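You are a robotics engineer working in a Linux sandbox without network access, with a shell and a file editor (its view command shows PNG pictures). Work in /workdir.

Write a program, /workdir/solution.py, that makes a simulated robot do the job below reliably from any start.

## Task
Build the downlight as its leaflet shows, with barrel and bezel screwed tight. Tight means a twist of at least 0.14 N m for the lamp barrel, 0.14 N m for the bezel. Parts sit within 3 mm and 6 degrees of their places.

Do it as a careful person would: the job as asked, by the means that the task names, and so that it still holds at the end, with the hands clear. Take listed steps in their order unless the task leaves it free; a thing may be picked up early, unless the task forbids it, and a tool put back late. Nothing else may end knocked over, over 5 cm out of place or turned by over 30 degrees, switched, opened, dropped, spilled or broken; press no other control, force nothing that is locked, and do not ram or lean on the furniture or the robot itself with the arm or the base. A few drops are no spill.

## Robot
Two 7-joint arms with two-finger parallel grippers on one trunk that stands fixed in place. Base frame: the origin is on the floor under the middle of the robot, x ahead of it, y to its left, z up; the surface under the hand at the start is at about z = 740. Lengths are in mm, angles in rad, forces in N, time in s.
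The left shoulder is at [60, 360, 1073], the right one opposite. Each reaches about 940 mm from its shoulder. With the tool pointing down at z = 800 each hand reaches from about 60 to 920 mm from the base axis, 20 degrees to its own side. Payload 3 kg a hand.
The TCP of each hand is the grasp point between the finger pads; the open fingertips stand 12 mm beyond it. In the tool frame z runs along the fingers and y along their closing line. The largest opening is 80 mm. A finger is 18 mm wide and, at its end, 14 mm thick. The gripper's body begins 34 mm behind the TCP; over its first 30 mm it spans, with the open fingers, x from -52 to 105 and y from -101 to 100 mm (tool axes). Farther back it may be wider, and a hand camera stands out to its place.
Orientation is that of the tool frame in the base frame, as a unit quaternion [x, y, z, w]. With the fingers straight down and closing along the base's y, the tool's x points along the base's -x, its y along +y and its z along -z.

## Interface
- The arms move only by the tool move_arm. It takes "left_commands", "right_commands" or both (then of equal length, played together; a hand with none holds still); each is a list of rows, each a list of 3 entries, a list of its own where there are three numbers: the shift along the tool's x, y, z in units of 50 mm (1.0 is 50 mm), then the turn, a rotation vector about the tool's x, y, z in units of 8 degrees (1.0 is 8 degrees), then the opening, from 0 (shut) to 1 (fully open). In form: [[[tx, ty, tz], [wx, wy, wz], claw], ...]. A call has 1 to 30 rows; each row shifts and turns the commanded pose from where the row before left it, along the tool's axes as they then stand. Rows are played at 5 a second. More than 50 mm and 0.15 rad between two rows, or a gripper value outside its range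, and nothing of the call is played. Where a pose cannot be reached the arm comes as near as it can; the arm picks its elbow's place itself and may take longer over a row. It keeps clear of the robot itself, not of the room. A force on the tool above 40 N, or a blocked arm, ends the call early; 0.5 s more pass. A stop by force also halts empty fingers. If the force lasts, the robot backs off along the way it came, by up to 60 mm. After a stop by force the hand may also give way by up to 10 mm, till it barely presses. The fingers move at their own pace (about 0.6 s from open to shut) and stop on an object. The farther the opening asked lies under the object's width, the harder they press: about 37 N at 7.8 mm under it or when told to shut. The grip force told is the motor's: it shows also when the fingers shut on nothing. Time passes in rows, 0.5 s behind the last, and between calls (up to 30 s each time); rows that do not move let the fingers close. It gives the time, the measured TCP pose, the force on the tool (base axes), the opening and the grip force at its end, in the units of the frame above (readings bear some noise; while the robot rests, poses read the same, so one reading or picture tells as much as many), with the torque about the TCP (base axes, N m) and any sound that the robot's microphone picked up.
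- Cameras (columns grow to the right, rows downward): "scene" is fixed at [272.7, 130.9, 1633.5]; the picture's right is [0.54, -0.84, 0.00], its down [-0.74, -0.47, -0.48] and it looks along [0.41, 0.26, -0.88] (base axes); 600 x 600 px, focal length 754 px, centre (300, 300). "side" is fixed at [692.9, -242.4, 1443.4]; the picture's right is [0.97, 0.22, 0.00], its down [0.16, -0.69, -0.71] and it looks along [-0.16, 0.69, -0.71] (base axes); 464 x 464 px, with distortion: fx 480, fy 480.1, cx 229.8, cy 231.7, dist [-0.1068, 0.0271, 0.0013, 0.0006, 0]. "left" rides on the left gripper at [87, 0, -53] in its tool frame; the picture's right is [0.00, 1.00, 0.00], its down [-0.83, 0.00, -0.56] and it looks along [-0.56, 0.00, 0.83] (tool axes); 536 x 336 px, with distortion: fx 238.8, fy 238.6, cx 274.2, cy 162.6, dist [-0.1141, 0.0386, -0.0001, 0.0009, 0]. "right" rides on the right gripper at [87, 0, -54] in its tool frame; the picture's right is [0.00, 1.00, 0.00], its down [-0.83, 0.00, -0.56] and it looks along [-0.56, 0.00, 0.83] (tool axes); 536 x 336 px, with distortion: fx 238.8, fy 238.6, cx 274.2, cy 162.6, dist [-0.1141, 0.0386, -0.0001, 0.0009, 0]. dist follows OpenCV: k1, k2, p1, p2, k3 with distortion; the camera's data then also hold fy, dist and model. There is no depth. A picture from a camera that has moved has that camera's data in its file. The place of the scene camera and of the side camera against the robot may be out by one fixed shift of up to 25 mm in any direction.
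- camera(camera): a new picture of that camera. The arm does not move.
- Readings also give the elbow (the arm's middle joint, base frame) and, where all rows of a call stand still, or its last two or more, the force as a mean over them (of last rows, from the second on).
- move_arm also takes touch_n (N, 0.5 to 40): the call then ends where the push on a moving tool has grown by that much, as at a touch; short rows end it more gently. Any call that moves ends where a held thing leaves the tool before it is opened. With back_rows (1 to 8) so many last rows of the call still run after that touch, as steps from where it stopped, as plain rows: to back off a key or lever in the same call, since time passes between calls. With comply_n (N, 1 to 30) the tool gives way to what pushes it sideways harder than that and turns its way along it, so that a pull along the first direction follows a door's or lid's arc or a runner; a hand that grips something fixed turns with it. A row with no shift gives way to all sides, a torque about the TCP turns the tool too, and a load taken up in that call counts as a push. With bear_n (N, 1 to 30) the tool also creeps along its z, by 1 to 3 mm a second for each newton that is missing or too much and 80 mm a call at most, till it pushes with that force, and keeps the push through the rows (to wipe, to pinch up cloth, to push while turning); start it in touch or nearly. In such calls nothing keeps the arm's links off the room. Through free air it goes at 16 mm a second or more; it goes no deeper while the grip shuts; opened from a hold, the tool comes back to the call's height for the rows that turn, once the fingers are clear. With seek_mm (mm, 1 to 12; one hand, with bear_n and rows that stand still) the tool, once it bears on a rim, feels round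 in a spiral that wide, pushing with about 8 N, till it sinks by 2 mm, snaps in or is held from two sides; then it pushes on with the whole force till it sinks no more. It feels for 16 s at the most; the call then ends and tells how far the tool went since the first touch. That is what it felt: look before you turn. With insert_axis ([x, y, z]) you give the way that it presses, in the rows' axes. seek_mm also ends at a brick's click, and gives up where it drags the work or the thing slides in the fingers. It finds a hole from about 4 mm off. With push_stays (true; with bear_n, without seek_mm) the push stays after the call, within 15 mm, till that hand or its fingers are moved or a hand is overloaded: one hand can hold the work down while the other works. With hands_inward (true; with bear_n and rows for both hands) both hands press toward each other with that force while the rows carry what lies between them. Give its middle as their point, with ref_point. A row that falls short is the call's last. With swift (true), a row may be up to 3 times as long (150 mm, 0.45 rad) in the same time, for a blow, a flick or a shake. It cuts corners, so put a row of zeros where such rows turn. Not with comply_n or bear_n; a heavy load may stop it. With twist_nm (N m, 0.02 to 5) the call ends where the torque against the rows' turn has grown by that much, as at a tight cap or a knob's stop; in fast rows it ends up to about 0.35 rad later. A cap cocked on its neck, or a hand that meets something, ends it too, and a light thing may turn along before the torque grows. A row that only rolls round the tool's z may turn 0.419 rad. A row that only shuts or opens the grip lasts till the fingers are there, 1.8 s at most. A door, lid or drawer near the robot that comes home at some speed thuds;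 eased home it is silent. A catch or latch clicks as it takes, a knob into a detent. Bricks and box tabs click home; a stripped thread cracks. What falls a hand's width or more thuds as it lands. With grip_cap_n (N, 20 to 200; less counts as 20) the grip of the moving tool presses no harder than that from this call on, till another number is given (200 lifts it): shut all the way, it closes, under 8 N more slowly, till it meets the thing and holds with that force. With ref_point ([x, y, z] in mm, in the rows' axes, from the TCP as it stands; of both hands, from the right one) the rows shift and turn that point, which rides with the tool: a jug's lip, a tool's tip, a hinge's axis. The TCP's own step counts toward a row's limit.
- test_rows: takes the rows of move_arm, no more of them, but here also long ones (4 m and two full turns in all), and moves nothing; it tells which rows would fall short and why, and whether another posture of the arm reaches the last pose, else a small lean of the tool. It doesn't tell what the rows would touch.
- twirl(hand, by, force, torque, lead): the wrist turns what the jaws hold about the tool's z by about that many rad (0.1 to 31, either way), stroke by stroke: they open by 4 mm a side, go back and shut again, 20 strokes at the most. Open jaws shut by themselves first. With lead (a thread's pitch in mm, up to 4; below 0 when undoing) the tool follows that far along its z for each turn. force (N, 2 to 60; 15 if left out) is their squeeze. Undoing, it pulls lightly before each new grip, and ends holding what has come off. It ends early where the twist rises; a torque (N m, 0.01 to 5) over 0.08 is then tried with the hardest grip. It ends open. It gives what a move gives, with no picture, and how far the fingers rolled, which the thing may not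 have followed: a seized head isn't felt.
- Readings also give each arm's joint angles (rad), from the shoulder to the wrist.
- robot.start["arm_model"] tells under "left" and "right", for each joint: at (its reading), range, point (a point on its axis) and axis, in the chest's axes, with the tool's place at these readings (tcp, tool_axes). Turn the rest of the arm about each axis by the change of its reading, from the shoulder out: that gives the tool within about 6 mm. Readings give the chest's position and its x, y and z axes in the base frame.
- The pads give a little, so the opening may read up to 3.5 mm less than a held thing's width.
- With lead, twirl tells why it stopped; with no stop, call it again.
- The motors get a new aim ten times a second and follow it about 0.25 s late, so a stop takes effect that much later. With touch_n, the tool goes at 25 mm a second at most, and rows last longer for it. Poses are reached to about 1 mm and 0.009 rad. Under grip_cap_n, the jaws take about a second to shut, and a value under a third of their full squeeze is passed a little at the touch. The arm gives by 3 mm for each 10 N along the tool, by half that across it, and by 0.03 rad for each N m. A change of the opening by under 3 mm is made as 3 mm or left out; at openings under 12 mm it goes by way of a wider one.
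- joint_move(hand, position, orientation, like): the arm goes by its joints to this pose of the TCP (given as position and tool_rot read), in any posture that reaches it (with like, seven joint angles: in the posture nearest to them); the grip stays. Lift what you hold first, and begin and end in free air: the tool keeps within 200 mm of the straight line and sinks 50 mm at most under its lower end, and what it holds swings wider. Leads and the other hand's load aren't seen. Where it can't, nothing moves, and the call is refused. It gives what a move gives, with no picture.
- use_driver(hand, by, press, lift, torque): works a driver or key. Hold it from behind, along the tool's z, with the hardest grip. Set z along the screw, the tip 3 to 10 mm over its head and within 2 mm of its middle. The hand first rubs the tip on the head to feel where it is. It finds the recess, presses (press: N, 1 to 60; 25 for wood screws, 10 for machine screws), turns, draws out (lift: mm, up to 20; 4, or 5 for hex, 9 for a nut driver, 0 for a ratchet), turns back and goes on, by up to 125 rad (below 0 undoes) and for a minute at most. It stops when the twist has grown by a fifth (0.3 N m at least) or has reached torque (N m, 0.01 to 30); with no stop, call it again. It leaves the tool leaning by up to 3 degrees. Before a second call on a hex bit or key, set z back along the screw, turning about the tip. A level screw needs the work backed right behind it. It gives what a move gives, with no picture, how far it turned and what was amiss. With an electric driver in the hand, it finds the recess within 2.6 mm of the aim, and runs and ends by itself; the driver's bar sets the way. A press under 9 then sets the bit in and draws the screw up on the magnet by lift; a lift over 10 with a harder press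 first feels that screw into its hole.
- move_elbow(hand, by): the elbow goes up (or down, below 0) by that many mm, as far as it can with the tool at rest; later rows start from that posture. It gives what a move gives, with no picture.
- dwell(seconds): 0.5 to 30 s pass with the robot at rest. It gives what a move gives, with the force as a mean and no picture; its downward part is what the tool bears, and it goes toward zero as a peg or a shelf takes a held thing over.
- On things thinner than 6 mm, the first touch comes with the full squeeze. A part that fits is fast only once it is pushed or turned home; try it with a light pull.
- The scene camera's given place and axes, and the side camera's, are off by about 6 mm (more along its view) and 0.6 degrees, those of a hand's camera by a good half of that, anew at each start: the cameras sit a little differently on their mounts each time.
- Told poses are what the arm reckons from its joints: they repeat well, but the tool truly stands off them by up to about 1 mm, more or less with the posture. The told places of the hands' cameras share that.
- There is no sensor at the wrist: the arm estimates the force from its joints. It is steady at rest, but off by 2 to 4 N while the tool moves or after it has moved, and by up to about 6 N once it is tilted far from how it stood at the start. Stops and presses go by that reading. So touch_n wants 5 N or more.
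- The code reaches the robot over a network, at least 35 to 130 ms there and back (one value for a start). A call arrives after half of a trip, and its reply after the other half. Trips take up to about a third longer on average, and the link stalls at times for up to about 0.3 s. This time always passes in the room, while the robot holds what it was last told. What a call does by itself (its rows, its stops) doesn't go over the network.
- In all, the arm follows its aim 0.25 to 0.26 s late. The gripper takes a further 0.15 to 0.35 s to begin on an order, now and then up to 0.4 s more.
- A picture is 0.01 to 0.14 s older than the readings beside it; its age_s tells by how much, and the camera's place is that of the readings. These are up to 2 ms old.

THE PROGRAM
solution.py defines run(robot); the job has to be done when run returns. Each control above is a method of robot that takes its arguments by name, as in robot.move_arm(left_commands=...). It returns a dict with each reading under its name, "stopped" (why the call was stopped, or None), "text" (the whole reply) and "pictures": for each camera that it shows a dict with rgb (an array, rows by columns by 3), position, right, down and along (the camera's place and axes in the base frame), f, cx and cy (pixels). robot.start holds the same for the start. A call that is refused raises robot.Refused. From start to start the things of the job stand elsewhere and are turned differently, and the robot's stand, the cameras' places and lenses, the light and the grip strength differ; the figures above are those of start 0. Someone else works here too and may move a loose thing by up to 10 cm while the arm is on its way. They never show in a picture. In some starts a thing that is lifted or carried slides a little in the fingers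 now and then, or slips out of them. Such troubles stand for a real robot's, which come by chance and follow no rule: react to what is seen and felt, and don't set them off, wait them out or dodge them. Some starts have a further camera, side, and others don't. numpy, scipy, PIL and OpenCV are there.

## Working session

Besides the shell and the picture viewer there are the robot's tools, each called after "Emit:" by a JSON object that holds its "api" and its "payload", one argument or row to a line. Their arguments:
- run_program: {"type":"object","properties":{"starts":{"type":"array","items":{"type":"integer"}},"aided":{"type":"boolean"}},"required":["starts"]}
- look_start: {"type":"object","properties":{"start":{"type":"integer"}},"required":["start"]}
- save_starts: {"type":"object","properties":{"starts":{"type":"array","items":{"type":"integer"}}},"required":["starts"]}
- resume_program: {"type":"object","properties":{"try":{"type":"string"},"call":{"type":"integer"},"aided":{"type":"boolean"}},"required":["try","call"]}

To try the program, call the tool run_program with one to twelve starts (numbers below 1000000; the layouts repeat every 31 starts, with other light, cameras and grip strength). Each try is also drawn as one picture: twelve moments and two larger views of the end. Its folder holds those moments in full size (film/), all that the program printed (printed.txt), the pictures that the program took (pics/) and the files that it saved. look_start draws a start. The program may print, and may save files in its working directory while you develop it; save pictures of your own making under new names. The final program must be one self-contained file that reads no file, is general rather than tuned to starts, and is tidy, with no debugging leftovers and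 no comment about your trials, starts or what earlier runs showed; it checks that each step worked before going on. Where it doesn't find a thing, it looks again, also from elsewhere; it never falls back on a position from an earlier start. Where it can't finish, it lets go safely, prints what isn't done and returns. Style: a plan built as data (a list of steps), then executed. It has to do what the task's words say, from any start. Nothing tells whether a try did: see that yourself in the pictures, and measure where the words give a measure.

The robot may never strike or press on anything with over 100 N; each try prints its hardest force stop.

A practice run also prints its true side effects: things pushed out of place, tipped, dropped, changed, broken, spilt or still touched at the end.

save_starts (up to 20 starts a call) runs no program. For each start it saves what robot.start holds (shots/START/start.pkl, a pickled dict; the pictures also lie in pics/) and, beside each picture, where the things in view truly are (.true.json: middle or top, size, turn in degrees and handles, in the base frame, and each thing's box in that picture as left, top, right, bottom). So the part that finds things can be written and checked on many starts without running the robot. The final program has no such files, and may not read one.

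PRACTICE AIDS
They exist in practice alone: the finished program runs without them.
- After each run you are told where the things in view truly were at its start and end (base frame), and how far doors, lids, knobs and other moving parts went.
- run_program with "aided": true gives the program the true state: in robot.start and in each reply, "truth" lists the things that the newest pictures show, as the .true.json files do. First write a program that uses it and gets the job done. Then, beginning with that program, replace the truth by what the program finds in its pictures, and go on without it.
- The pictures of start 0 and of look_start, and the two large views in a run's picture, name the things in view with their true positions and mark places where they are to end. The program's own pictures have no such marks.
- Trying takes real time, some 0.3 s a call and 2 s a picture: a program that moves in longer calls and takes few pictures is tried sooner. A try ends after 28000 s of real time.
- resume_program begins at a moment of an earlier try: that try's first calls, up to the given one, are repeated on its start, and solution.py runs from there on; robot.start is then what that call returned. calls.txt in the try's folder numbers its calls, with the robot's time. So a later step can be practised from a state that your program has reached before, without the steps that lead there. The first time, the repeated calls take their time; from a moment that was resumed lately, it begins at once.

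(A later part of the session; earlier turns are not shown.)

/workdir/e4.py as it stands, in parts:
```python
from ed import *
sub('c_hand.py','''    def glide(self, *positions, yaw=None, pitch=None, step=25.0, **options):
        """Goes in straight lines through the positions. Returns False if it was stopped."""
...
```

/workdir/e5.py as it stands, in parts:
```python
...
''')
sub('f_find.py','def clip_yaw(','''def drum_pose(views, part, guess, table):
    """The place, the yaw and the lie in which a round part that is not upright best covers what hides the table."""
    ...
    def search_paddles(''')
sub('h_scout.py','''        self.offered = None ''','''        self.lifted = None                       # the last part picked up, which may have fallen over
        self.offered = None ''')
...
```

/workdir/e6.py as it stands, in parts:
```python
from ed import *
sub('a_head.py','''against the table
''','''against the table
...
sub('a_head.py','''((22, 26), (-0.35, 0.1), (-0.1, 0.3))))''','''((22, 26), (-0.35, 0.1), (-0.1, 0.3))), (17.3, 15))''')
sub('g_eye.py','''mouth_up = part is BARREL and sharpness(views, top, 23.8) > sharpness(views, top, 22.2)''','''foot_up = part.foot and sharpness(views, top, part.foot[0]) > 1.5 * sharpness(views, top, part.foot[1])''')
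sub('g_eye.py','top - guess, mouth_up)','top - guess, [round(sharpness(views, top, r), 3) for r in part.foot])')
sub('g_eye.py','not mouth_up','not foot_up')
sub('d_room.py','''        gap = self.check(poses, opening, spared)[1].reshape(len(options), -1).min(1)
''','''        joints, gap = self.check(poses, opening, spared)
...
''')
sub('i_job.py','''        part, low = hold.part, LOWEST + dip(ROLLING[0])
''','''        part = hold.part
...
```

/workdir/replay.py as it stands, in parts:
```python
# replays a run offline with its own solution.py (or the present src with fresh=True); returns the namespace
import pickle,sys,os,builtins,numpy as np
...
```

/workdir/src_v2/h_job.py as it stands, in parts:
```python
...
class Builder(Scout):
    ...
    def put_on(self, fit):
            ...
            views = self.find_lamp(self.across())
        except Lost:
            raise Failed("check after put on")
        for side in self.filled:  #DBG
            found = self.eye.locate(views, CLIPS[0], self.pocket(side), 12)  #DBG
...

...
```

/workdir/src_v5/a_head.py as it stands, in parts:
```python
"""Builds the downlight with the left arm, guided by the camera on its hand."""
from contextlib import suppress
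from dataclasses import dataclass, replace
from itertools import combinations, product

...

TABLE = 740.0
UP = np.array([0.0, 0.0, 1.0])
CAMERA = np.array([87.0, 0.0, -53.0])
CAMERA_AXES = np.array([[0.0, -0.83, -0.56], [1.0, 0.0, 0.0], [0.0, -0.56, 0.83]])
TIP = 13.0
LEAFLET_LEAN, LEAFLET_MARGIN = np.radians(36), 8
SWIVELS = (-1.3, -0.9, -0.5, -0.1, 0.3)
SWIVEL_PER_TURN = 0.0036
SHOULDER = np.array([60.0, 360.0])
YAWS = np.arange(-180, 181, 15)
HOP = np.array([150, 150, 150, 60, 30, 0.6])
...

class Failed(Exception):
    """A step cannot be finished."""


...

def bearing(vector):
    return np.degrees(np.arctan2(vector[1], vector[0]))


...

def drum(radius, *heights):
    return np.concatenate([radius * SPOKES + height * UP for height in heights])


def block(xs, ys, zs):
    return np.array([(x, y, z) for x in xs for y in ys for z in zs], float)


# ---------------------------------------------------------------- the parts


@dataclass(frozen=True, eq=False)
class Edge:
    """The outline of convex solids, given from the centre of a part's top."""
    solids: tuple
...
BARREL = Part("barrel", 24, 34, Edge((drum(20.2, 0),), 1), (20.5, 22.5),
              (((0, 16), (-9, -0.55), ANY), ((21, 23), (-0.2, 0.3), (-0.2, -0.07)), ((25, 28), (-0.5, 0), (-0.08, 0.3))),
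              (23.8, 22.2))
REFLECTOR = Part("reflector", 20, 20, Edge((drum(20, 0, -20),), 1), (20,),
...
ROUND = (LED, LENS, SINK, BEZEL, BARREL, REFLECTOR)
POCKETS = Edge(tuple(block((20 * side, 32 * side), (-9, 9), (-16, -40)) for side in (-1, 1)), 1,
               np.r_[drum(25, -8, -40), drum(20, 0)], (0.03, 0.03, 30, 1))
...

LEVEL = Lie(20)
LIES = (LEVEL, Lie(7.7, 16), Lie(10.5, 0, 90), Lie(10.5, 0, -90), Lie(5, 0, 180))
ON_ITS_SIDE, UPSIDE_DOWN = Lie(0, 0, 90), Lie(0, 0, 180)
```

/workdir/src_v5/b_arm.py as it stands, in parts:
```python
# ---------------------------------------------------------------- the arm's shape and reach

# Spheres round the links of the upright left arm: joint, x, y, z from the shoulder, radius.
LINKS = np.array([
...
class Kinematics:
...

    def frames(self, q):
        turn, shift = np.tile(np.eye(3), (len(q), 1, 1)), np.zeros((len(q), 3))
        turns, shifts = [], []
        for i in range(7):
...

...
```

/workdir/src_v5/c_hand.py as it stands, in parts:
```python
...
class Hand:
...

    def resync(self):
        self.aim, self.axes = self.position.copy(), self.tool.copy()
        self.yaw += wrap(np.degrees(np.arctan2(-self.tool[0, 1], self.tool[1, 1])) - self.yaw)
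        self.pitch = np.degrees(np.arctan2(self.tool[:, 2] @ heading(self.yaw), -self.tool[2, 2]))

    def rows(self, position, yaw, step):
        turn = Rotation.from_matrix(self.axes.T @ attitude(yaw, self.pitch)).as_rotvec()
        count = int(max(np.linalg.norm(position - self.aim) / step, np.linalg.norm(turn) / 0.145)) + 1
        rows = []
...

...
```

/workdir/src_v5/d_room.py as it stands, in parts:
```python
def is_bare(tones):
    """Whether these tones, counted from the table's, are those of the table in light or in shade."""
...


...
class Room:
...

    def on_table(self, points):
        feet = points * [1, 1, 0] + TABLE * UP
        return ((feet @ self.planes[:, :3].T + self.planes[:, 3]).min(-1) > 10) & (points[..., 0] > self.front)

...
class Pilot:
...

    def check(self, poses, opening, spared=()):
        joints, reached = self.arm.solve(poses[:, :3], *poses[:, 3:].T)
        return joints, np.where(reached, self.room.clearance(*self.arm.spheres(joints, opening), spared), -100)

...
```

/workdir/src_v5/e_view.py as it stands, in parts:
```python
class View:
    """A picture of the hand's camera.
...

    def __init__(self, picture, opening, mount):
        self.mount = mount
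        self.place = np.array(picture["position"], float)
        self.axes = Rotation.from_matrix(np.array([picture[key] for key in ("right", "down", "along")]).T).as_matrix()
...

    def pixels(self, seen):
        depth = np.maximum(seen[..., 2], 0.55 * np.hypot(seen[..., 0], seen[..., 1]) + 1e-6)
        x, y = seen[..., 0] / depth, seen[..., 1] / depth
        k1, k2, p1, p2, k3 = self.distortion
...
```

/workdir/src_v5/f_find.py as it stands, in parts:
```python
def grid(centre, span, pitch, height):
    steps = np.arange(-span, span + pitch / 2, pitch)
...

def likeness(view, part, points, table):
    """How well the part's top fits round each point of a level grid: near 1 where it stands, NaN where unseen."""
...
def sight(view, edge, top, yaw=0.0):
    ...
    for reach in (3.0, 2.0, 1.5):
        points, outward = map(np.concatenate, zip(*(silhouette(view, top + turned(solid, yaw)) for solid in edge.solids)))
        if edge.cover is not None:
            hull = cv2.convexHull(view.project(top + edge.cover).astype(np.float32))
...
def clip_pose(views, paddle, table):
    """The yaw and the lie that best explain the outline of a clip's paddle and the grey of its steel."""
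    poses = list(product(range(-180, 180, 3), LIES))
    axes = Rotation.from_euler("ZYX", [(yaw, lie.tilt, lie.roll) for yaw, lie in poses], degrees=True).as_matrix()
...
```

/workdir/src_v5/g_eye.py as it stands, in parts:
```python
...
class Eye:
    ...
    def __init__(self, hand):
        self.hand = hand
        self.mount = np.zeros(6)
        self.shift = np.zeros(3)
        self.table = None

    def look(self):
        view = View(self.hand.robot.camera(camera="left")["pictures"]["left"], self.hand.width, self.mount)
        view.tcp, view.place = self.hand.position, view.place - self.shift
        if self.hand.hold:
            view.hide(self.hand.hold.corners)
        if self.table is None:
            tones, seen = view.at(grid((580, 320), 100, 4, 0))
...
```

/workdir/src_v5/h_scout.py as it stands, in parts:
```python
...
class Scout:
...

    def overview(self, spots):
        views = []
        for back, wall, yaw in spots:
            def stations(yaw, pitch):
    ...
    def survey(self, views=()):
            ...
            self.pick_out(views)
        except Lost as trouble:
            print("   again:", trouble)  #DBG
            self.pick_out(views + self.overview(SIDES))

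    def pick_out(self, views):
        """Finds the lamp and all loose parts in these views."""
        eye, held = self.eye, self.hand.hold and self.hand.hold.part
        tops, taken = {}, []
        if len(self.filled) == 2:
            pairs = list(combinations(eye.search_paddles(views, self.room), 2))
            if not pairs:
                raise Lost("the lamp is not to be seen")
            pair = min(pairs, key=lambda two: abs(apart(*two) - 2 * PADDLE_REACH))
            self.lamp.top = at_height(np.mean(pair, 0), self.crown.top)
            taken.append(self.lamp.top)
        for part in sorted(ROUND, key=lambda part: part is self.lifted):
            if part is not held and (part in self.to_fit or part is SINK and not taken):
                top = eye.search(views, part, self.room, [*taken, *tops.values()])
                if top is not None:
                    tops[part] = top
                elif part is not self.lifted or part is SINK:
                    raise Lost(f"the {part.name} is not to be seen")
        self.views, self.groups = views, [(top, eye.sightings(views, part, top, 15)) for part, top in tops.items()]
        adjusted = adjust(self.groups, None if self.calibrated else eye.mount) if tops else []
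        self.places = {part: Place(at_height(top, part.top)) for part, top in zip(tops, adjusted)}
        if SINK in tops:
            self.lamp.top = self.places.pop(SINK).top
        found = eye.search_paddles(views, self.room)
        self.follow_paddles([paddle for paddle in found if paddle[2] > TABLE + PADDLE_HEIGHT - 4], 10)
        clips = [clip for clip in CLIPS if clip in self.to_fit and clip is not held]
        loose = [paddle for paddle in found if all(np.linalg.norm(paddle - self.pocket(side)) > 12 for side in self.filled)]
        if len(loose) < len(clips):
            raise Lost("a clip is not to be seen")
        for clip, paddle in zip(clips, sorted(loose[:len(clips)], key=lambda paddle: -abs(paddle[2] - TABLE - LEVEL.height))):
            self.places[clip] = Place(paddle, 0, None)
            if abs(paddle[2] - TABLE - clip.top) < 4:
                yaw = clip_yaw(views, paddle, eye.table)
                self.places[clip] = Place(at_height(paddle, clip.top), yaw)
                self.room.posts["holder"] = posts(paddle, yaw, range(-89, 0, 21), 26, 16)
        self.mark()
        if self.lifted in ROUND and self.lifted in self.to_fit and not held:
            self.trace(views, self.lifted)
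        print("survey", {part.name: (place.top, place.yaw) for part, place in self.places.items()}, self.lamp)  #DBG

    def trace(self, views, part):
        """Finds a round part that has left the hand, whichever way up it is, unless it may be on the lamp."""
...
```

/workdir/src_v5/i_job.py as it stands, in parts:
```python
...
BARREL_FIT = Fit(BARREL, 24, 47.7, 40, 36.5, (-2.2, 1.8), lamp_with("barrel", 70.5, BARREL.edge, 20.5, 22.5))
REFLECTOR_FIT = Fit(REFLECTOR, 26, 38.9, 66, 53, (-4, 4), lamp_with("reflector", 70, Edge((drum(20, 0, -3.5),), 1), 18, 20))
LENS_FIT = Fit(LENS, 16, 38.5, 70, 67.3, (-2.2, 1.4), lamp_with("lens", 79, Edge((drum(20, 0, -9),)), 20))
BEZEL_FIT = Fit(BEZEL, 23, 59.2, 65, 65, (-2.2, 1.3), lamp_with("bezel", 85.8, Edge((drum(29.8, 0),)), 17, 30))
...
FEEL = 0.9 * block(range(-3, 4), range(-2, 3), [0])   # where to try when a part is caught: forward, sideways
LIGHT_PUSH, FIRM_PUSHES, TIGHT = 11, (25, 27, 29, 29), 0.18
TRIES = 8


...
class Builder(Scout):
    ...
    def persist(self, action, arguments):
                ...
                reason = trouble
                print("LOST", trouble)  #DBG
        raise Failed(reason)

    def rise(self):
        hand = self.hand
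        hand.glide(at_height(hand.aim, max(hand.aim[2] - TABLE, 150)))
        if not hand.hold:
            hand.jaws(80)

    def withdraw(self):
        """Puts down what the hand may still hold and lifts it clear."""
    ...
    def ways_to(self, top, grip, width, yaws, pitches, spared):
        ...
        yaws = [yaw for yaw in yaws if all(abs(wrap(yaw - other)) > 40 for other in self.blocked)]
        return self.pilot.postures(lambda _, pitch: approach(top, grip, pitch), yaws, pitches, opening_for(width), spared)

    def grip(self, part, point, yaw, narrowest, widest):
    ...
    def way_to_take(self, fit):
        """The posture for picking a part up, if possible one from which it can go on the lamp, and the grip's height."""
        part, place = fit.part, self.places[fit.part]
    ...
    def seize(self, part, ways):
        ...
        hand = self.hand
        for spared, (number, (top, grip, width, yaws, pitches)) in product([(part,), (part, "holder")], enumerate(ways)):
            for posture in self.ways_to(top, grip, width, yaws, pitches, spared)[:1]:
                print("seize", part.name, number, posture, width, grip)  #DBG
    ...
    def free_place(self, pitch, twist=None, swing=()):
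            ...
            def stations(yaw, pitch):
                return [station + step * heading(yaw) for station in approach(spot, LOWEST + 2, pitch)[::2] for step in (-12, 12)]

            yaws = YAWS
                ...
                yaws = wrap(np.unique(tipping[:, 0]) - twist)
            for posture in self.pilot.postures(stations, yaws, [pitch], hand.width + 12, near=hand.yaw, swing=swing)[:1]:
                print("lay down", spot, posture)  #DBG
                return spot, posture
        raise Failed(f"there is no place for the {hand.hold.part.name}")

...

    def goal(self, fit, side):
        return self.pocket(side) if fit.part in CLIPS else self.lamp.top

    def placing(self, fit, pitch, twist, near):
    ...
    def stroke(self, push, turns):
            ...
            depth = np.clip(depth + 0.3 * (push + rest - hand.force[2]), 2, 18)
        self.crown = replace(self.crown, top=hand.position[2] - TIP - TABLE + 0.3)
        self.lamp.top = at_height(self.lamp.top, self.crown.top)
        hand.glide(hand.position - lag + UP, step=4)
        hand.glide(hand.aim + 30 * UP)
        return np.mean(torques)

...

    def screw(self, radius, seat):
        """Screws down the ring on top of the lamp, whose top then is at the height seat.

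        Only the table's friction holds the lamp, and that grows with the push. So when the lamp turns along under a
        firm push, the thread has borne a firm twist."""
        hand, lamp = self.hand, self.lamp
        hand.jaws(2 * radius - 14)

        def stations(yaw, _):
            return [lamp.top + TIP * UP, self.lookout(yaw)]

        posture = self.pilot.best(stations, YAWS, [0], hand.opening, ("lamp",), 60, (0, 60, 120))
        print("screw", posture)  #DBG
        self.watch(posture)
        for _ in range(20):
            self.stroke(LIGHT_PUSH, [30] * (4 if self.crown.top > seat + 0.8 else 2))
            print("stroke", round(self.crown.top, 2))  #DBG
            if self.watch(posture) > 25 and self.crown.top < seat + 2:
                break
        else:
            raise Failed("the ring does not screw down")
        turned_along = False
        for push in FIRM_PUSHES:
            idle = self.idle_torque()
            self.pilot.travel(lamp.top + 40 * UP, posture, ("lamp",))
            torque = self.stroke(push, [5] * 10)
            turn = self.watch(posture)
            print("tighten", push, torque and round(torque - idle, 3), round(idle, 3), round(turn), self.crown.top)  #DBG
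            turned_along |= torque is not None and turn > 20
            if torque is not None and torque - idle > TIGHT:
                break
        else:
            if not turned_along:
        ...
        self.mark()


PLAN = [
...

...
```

```bash
cd /workdir && cat > e7.py <<'E'
from ed import *
# ---- a_head
sub('a_head.py','''"""Builds the downlight with the left arm, guided by the camera on its hand."""''',
'''"""Builds the downlight with the left arm, guided by the camera on its hand.

The steps are listed in PLAN at the end. Lengths are in mm, in the base frame unless said otherwise. Yaw, pitch, tilt
and roll are in degrees, joint angles in rad."""''')
between('a_head.py','TABLE = 740.0','class Failed','''TABLE = 740.0
UP = np.array([0.0, 0.0, 1.0])
YAWS = np.arange(-180, 181, 15)
TIP = 13.0   # the fingertips beyond the TCP
# The hand's camera in the tool frame: its place, and its right, down and along as columns.
CAMERA = np.array([87.0, 0.0, -53.0])
CAMERA_AXES = np.array([[0.0, -0.83, -0.56], [1.0, 0.0, 0.0], [0.0, -0.56, 0.83]])


''')
sub('a_head.py','''def bearing(vector):''','''def bearing(vector):''')
sub('a_head.py','''def drum(radius, *heights):
''','''def drum(radius, *heights):
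    """Points round an upright cylinder at these heights."""
''')
sub('a_head.py','''def block(xs, ys, zs):
    return np.array([(x, y, z) for x in xs for y in ys for z in zs], float)
''','''def block(xs, ys, zs):
    return np.array([(x, y, z) for x in xs for y in ys for z in zs], float)


def grid(centre, span, pitch, height):
    """A level square of points, span to each side of the centre and this high above the table."""
    steps = np.arange(-span, span + pitch / 2, pitch)
    x, y = np.meshgrid(centre[0] + steps, centre[1] + steps, indexing="ij")
    return np.dstack([x, y, np.full_like(x, TABLE + height)])
''')
sub('a_head.py','''              (((0, 16), (-9, -0.55), ANY), ((21, 23), (-0.2, 0.3), (-0.2, -0.07)), ((25, 28), (-0.5, 0), (-0.08, 0.3))),
              (23.8, 22.2))''','''              (((0, 16), (-9, -0.55), ANY), ((21, 23), (-0.2, 0.3), (-0.2, -0.07)),
               ((25, 28), (-0.5, 0), (-0.08, 0.3))), (23.8, 22.2))''')
sub('a_head.py','''POCKETS = Edge(''','''# The heat sink's two pockets, with x along the line through them.
POCKETS = Edge(''')
sub('a_head.py','''LEVEL = Lie(20)
LIES = (LEVEL, Lie(7.7, 16), Lie(10.5, 0, 90), Lie(10.5, 0, -90), Lie(5, 0, 180))
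ON_ITS_SIDE''','''LEVEL = Lie(20)
CLIP_LIES = (LEVEL, Lie(7.7, 16), Lie(10.5, 0, 90), Lie(10.5, 0, -90), Lie(5, 0, 180))
ON_ITS_SIDE''')
sub('f_find.py','range(-180, 180, 3), LIES)','range(-180, 180, 3), CLIP_LIES)')
# ---- b_arm
sub('b_arm.py','''# ---------------------------------------------------------------- the arm's shape and reach

''','''# ---------------------------------------------------------------- the arm and the hand

SHOULDER = np.array([60.0, 360.0])
''')
sub('b_arm.py','''    def frames(self, q):
''','''    def frames(self, q):
        """How each link is turned and shifted from where the model has it."""
''')
sub('c_hand.py','''    def resync(self):
''','''    def resync(self):
        """Takes the measured pose for the told one."""
''')
sub('c_hand.py','''    def rows(self, position, yaw, step):
''','''    def rows(self, position, yaw, step):
        """The rows, none longer than step, that lead on to this position and yaw."""
''')
# ---- d_room
sub('d_room.py','''def is_bare(tones):''','''# ---------------------------------------------------------------- keeping clear of the room

LEAFLET_LEAN, LEAFLET_MARGIN = np.radians(36), 8
SWIVELS = (-1.3, -0.9, -0.5, -0.1, 0.3)        # angles of the third joint, which set the elbow's place
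SWIVEL_PER_TURN = 0.0036                       # how the arm shifts that joint for each degree that the hand turns
HOP = np.array([150, 150, 150, 60, 30, 0.6])   # the most that a pose changes in one move by the joints


def is_bare(tones):''')
sub('d_room.py','''    def on_table(self, points):
''','''    def on_table(self, points):
        """Which points are over the table, between its front edge, the wall and the leaflet."""
''')
sub('d_room.py','''    def check(self, poses, opening, spared=()):
''','''    def check(self, poses, opening, spared=()):
        """The joint angles and the clearance at each pose. One that is out of reach has none."""
''')
# ---- e_view
sub('e_view.py','class View:','''# ---------------------------------------------------------------- seeing

# A finger's outline with a margin: z in the tool frame, inner and outer y from its pad.
FINGER_OUTLINE = np.array([(17, -3, 18), (-8, -3, 22), (-25, -3, 34), (-45, -12, 40)])


class View:''')
sub('e_view.py','''    def __init__(self, picture, opening, mount):
        self.mount = mount
''','''    def __init__(self, picture, tcp, opening, mount):
        self.tcp, self.mount = tcp, mount
''')
sub('e_view.py','''    def pixels(self, seen):
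''','''    def pixels(self, seen):
        """The pixels of points that are given along the camera's own axes."""
''')
sub('g_eye.py','''        view = View(self.hand.robot.camera(camera="left")["pictures"]["left"], self.hand.width, self.mount)
        view.tcp, view.place = self.hand.position, view.place - self.shift
        if self.hand.hold:
            view.hide(self.hand.hold.corners)
''','''        hand = self.hand
        view = View(hand.robot.camera(camera="left")["pictures"]["left"], hand.position, hand.width, self.mount)
        view.place = view.place - self.shift
        if hand.hold:
            view.hide(hand.hold.corners)
''')
sub('g_eye.py','''        self.mount = np.zeros(6)
        self.shift = np.zeros(3)
        self.table = None
''','''        self.mount = np.zeros(6)   # shared by all views, so that calibrating corrects the earlier ones too
        self.shift = np.zeros(3)
        self.table = None          # the tones of the bare table
''')
between('f_find.py','def grid(','def likeness','')
sub('f_find.py','''        points, outward = map(np.concatenate, zip(*(silhouette(view, top + turned(solid, yaw)) for solid in edge.solids)))
''','''        outlines = [silhouette(view, top + turned(solid, yaw)) for solid in edge.solids]
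        points, outward = map(np.concatenate, zip(*outlines))
''')
# ---- h_scout
sub('h_scout.py','''        except Lost as trouble:
            print("   again:", trouble)  #DBG
''','''        except Lost:
            print("   again")  #DBG
''')
sub('h_scout.py','''    def overview(self, spots):
''','''    def overview(self, spots):
        """Takes a picture of the table from high over each of the spots."""
''')
between('h_scout.py','    def pick_out(self, views):','    def trace(self','''    def pick_out(self, views):
        """Finds the lamp and all loose parts in these views."""
        held = self.hand.hold and self.hand.hold.part
        paddles_seen = self.eye.search_paddles(views, self.room)
        self.pick_out_round(views, paddles_seen, held)
        self.pick_out_clips(views, self.eye.search_paddles(views, self.room), held)
        self.mark()
        if self.lifted in ROUND and self.lifted in self.to_fit and not held:
            self.trace(views, self.lifted)
        print("survey", {part.name: (place.top, place.yaw) for part, place in self.places.items()}, self.lamp)  #DBG

''') if False else None
between('h_scout.py','    def pick_out(self, views):','    def trace(self','''    def pick_out(self, views):
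        """Finds the lamp and all loose parts in these views."""
        held = self.hand.hold and self.hand.hold.part
        self.pick_out_round(views, held)
        self.pick_out_clips(views, held)
        self.mark()
        if self.lifted in ROUND and self.lifted in self.to_fit and not held:
            self.trace(views, self.lifted)
        print("survey", {part.name: (place.top, place.yaw) for part, place in self.places.items()}, self.lamp)  #DBG

    def pick_out_round(self, views, held):
        """Finds the lamp, by its paddles once it has both, and the round parts that stand upright."""
        eye, tops, taken = self.eye, {}, []
        if len(self.filled) == 2:
            pairs = list(combinations(eye.search_paddles(views, self.room), 2))
            if not pairs:
                raise Lost("the lamp is not to be seen")
            pair = min(pairs, key=lambda two: abs(apart(*two) - 2 * PADDLE_REACH))
            self.lamp.top = at_height(np.mean(pair, 0), self.crown.top)
            taken.append(self.lamp.top)
        for part in sorted(ROUND, key=lambda part: part is self.lifted):
            if part is not held and (part in self.to_fit or part is SINK and not taken):
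                top = eye.search(views, part, self.room, [*taken, *tops.values()])
                if top is not None:
                    tops[part] = top
                elif part is not self.lifted or part is SINK:
                    raise Lost(f"the {part.name} is not to be seen")
        self.views, self.groups = views, [(top, eye.sightings(views, part, top, 15)) for part, top in tops.items()]
        adjusted = adjust(self.groups, None if self.calibrated else eye.mount) if tops else []
        self.places = {part: Place(at_height(top, part.top)) for part, top in zip(tops, adjusted)}
        if SINK in tops:
            self.lamp.top = self.places.pop(SINK).top

    def pick_out_clips(self, views, held):
        """Finds the loose clips and their holder. One that is not in the holder comes first."""
        found = self.eye.search_paddles(views, self.room)
        self.follow_paddles([paddle for paddle in found if paddle[2] > TABLE + PADDLE_HEIGHT - 4], 10)
        clips = [clip for clip in CLIPS if clip in self.to_fit and clip is not held]
        loose = [paddle for paddle in found
                 if all(np.linalg.norm(paddle - self.pocket(side)) > 12 for side in self.filled)][:len(clips)]
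        if len(loose) < len(clips):
            raise Lost("a clip is not to be seen")
        for clip, paddle in zip(clips, sorted(loose, key=lambda paddle: -abs(paddle[2] - TABLE - LEVEL.height))):
            self.places[clip] = Place(paddle, 0, None)
            if abs(paddle[2] - TABLE - clip.top) < 4:
                yaw = clip_yaw(views, paddle, self.eye.table)
                self.places[clip] = Place(at_height(paddle, clip.top), yaw)
                self.room.posts["holder"] = posts(paddle, yaw, range(-89, 0, 21), 26, 16)

''')
# ---- i_job
sub('i_job.py','''REFLECTOR_FIT = Fit(REFLECTOR, 26, 38.9, 66, 53, (-4, 4), lamp_with("reflector", 70, Edge((drum(20, 0, -3.5),), 1), 18, 20))''',
'''REFLECTOR_FIT = Fit(REFLECTOR, 26, 38.9, 66, 53, (-4, 4),
                    lamp_with("reflector", 70, Edge((drum(20, 0, -3.5),), 1), 18, 20))''')
sub('i_job.py','''LIGHT_PUSH, FIRM_PUSHES, TIGHT = 11, (25, 27, 29, 29), 0.18
TRIES = 8
''','''LIGHT_PUSH, FIRM_PUSHES = 11, (25, 27, 29, 29)        # N, for running a ring down and for tightening it
TIGHT = 0.18                                          # N m: what is asked for, and a margin
TRIES = 8
''')
sub('i_job.py','''                print("LOST", trouble)  #DBG
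''','''                print(f"  Looking again: {trouble}.")
''')
sub('i_job.py','''    def rise(self):
''','''    def rise(self):
        """Lifts the hand above everything on the table."""
''')
sub('i_job.py','''        return self.pilot.postures(lambda _, pitch: approach(top, grip, pitch), yaws, pitches, opening_for(width), spared)
''','''        opening = opening_for(width)
        return self.pilot.postures(lambda _, pitch: approach(top, grip, pitch), yaws, pitches, opening, spared)
''')
sub('i_job.py','''"""The posture for picking a part up, if possible one from which it can go on the lamp, and the grip's height."""''',
'''"""A posture for picking a part up, at best one from which it can go on the lamp, and the grip's height."""''')
sub('i_job.py','''        for spared, (number, (top, grip, width, yaws, pitches)) in product([(part,), (part, "holder")], enumerate(ways)):
''','''        for spared, number in product([(part,), (part, "holder")], range(len(ways))):
            top, grip, width, yaws, pitches = ways[number]
''')
sub('i_job.py','''                return [station + step * heading(yaw) for station in approach(spot, LOWEST + 2, pitch)[::2] for step in (-12, 12)]
''','''                high, _, low = approach(spot, LOWEST + 2, pitch)
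                return [station + step * heading(yaw) for station in (high, low) for step in (-12, 12)]
''')
sub('i_job.py','''            for posture in self.pilot.postures(stations, yaws, [pitch], hand.width + 12, near=hand.yaw, swing=swing)[:1]:
                print("lay down", spot, posture)  #DBG
                return spot, posture
''','''            postures = self.pilot.postures(stations, yaws, [pitch], hand.width + 12, near=hand.yaw, swing=swing)
            if len(postures):
                print("lay down", spot, postures[0])  #DBG
                return spot, postures[0]
''')
sub('i_job.py','''    def goal(self, fit, side):
''','''    def goal(self, fit, side):
        """Where a part's top belongs, as seen from above."""
''')
sub('i_job.py','''        self.crown = replace(self.crown, top=hand.position[2] - TIP - TABLE + 0.3)
        self.lamp.top = at_height(self.lamp.top, self.crown.top)
        hand.glide(hand.position - lag + UP, step=4)
        hand.glide(hand.aim + 30 * UP)
        return''','''        give, height = (hand.position - lag - hand.aim)[2], hand.position[2] - TIP - TABLE + 0.3
        print("   give", round(give, 1))  #DBG
        hand.glide(hand.position - lag + UP, step=4)
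        hand.glide(hand.aim + 30 * UP)
        if give < 1:
            raise Lost("the fingers find nothing to press on")
        self.crown = replace(self.crown, top=height)
        self.lamp.top = at_height(self.lamp.top, height)
        return''')
between('i_job.py','    def screw(self, radius, seat):','PLAN = [','''    def screw(self, radius, seat):
        """Screws down the ring of this radius on top of the lamp, whose top then is at the height seat."""
        hand, lamp = self.hand, self.lamp
        hand.jaws(2 * radius - 14)

        def stations(yaw, _):
            return [lamp.top + TIP * UP, self.lookout(yaw)]

        posture = self.pilot.best(stations, YAWS, [0], hand.opening, ("lamp",), 60, (0, 60, 120))
        print("screw", posture)  #DBG
        self.watch(posture)
        self.run_down(posture, seat)
        self.tighten(posture)
        self.mark()

    def run_down(self, posture, seat):
        """Turns the ring under a light push till it is down and the lamp turns along."""
        for _ in range(20):
            self.stroke(LIGHT_PUSH, [30] * (4 if self.crown.top > seat + 0.8 else 2))
            print("stroke", round(self.crown.top, 2))  #DBG
            if self.watch(posture) > 25 and self.crown.top < seat + 2:
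                return
        raise Failed("the ring does not screw down")

    def tighten(self, posture):
        """Turns the ring under a firm push till the twist is felt to be enough.

        Only the table's friction holds the lamp, and that grows with the push. So the thread has borne a firm twist
        too when the lamp turns along under a firm push."""
        turned_along = False
        for push in FIRM_PUSHES:
            idle = self.idle_torque()
            self.pilot.travel(self.lamp.top + 40 * UP, posture, ("lamp",))
            torque = self.stroke(push, [5] * 10)
            turn = self.watch(posture)
            print("tighten", push, torque and round(torque - idle, 3), round(idle, 3), round(turn), self.crown.top)  #DBG
            if torque is not None:
                print(f"  Twist of {torque - idle:.2f} N m under a push of {push} N.")
                if torque - idle > TIGHT:
                    return
                turned_along |= turn > 20
        if not turned_along:
            raise Failed("the ring does not get tight")


''')
between('i_job.py','def run(robot):',None,'''def run(robot):
    builder = Builder(robot)
    for number, (words, action, *arguments) in enumerate(PLAN):
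        print(f"Step {number + 1}: {words}.")
        try:
            builder.persist(action, arguments)
        except (Failed, robot.Refused) as trouble:
            print(f"Stopped: {trouble}. Not done: {'; '.join(step[0] for step in PLAN[number:])}.")
            builder.eye.look()  #DBG
            break
    else:
        print("The downlight is built.")
    builder.withdraw()
''')
E
python3 e7.py && cat > build.sh <<'E'
#!/bin/bash
# ./build.sh -> final file; ./build.sh dbg.py -> with debug lines and wrapper
cd /workdir
if [ $# = 0 ]; then cat src/[a-z]_*.py | grep -v '#DBG$' > solution.py; else cat src/[a-z]_*.py "$@" > solution.py; fi
python3 -m py_compile solution.py; wc -l solution.py
E
./build.sh && awk 'length>120{print length": "$0}' solution.py; grep -n 'print' solution.py
cat > lint.py <<'E'
import ast,re,sys,builtins,collections
src=open('solution.py').read(); t=ast.parse(src)
names=collections.Counter(re.findall(r'[A-Za-z_]\w*',re.sub(r'""".*?"""|#.*?$','',src,flags=re.S|re.M)))
print('once:',[n for n,c in names.items() if c==1 and (any(isinstance(x,(ast.FunctionDef,ast.ClassDef)) and x.name==n for x in ast.walk(t)) or any(isinstance(x,ast.Name) and x.id==n and isinstance(x.ctx,ast.Store) for x in ast.walk(t)) or any(isinstance(x,ast.Attribute) and x.attr==n and isinstance(x.ctx,ast.Store) for x in ast.walk(t)) or any(isinstance(x,ast.alias) and x.name==n for x in ast.walk(t)))])
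top={n.name for n in t.body if isinstance(n,(ast.FunctionDef,ast.ClassDef))}|{x.id for n in t.body if isinstance(n,ast.Assign) for x in ast.walk(n) if isinstance(x,ast.Name) and isinstance(x.ctx,ast.Store)}|{(a.asname or a.name) for n in t.body if isinstance(n,(ast.Import,ast.ImportFrom)) for a in n.names}
def funcs(n):
    for c in n.body:
        if isinstance(c,ast.FunctionDef): yield c
        elif isinstance(c,ast.ClassDef): yield from funcs(c)
for f in funcs(t):
    st={x.id for x in ast.walk(f) if isinstance(x,ast.Name) and isinstance(x.ctx,ast.Store)}|{x.arg for x in ast.walk(f) if isinstance(x,ast.arg)}|{x.name for x in ast.walk(f) if isinstance(x,(ast.FunctionDef,ast.ExceptHandler)) and x is not f and x.name}
    ld={x.id for x in ast.walk(f) if isinstance(x,ast.Name) and isinstance(x.ctx,ast.Load)}
    u=st-ld-{'_','self'}; d=ld-st-top-set(dir(builtins)); sh=st&top
    if u or d or sh: print(f.name,'unused',u,'undefined',d,'shadows',sh)
E
python3 lint.py; grep -nP '\n\n\n\n' solution.py; cat -s solution.py | wc -l
```

```text
1617 solution.py
1171:                print(f"  Looking again: {trouble}.")
1582:                print(f"  Twist of {torque - idle:.2f} N m under a push of {push} N.")
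1609:        print(f"Step {number + 1}: {words}.")
1613:            print(f"Stopped: {trouble}. Not done: {'; '.join(step[0] for step in PLAN[number:])}.")
1616:        print("The downlight is built.")
once: ['numpy', 'run']
wrap unused set() undefined set() shadows {'angle'}
block unused set() undefined set() shadows {'x', 'y', 'z'}
grid unused set() undefined set() shadows {'x', 'y'}
chart unused set() undefined set() shadows {'x', 'y'}
clearance unused set() undefined set() shadows {'side'}
__init__ unused set() undefined set() shadows {'x', 'y', 'side', 'z'}
pixels unused set() undefined set() shadows {'x', 'y'}
likeness unused set() undefined set() shadows {'x', 'y', 'angle'}
silhouette unused set() undefined set() shadows {'side'}
holes_yaw unused set() undefined set() shadows {'angle'}
pick_out_clips unused set() undefined set() shadows {'side', 'clip'}
pocket unused set() undefined set() shadows {'side'}
mark unused set() undefined set() shadows {'side'}
goal unused set() undefined set() shadows {'side'}
placing unused set() undefined set() shadows {'side'}
feel_in unused set() undefined set() shadows {'side'}
put_on unused set() undefined set() shadows {'side'}
1556
```

```bash
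cd /workdir && ./build.sh dbg.py
```

```text
1677 solution.py
```

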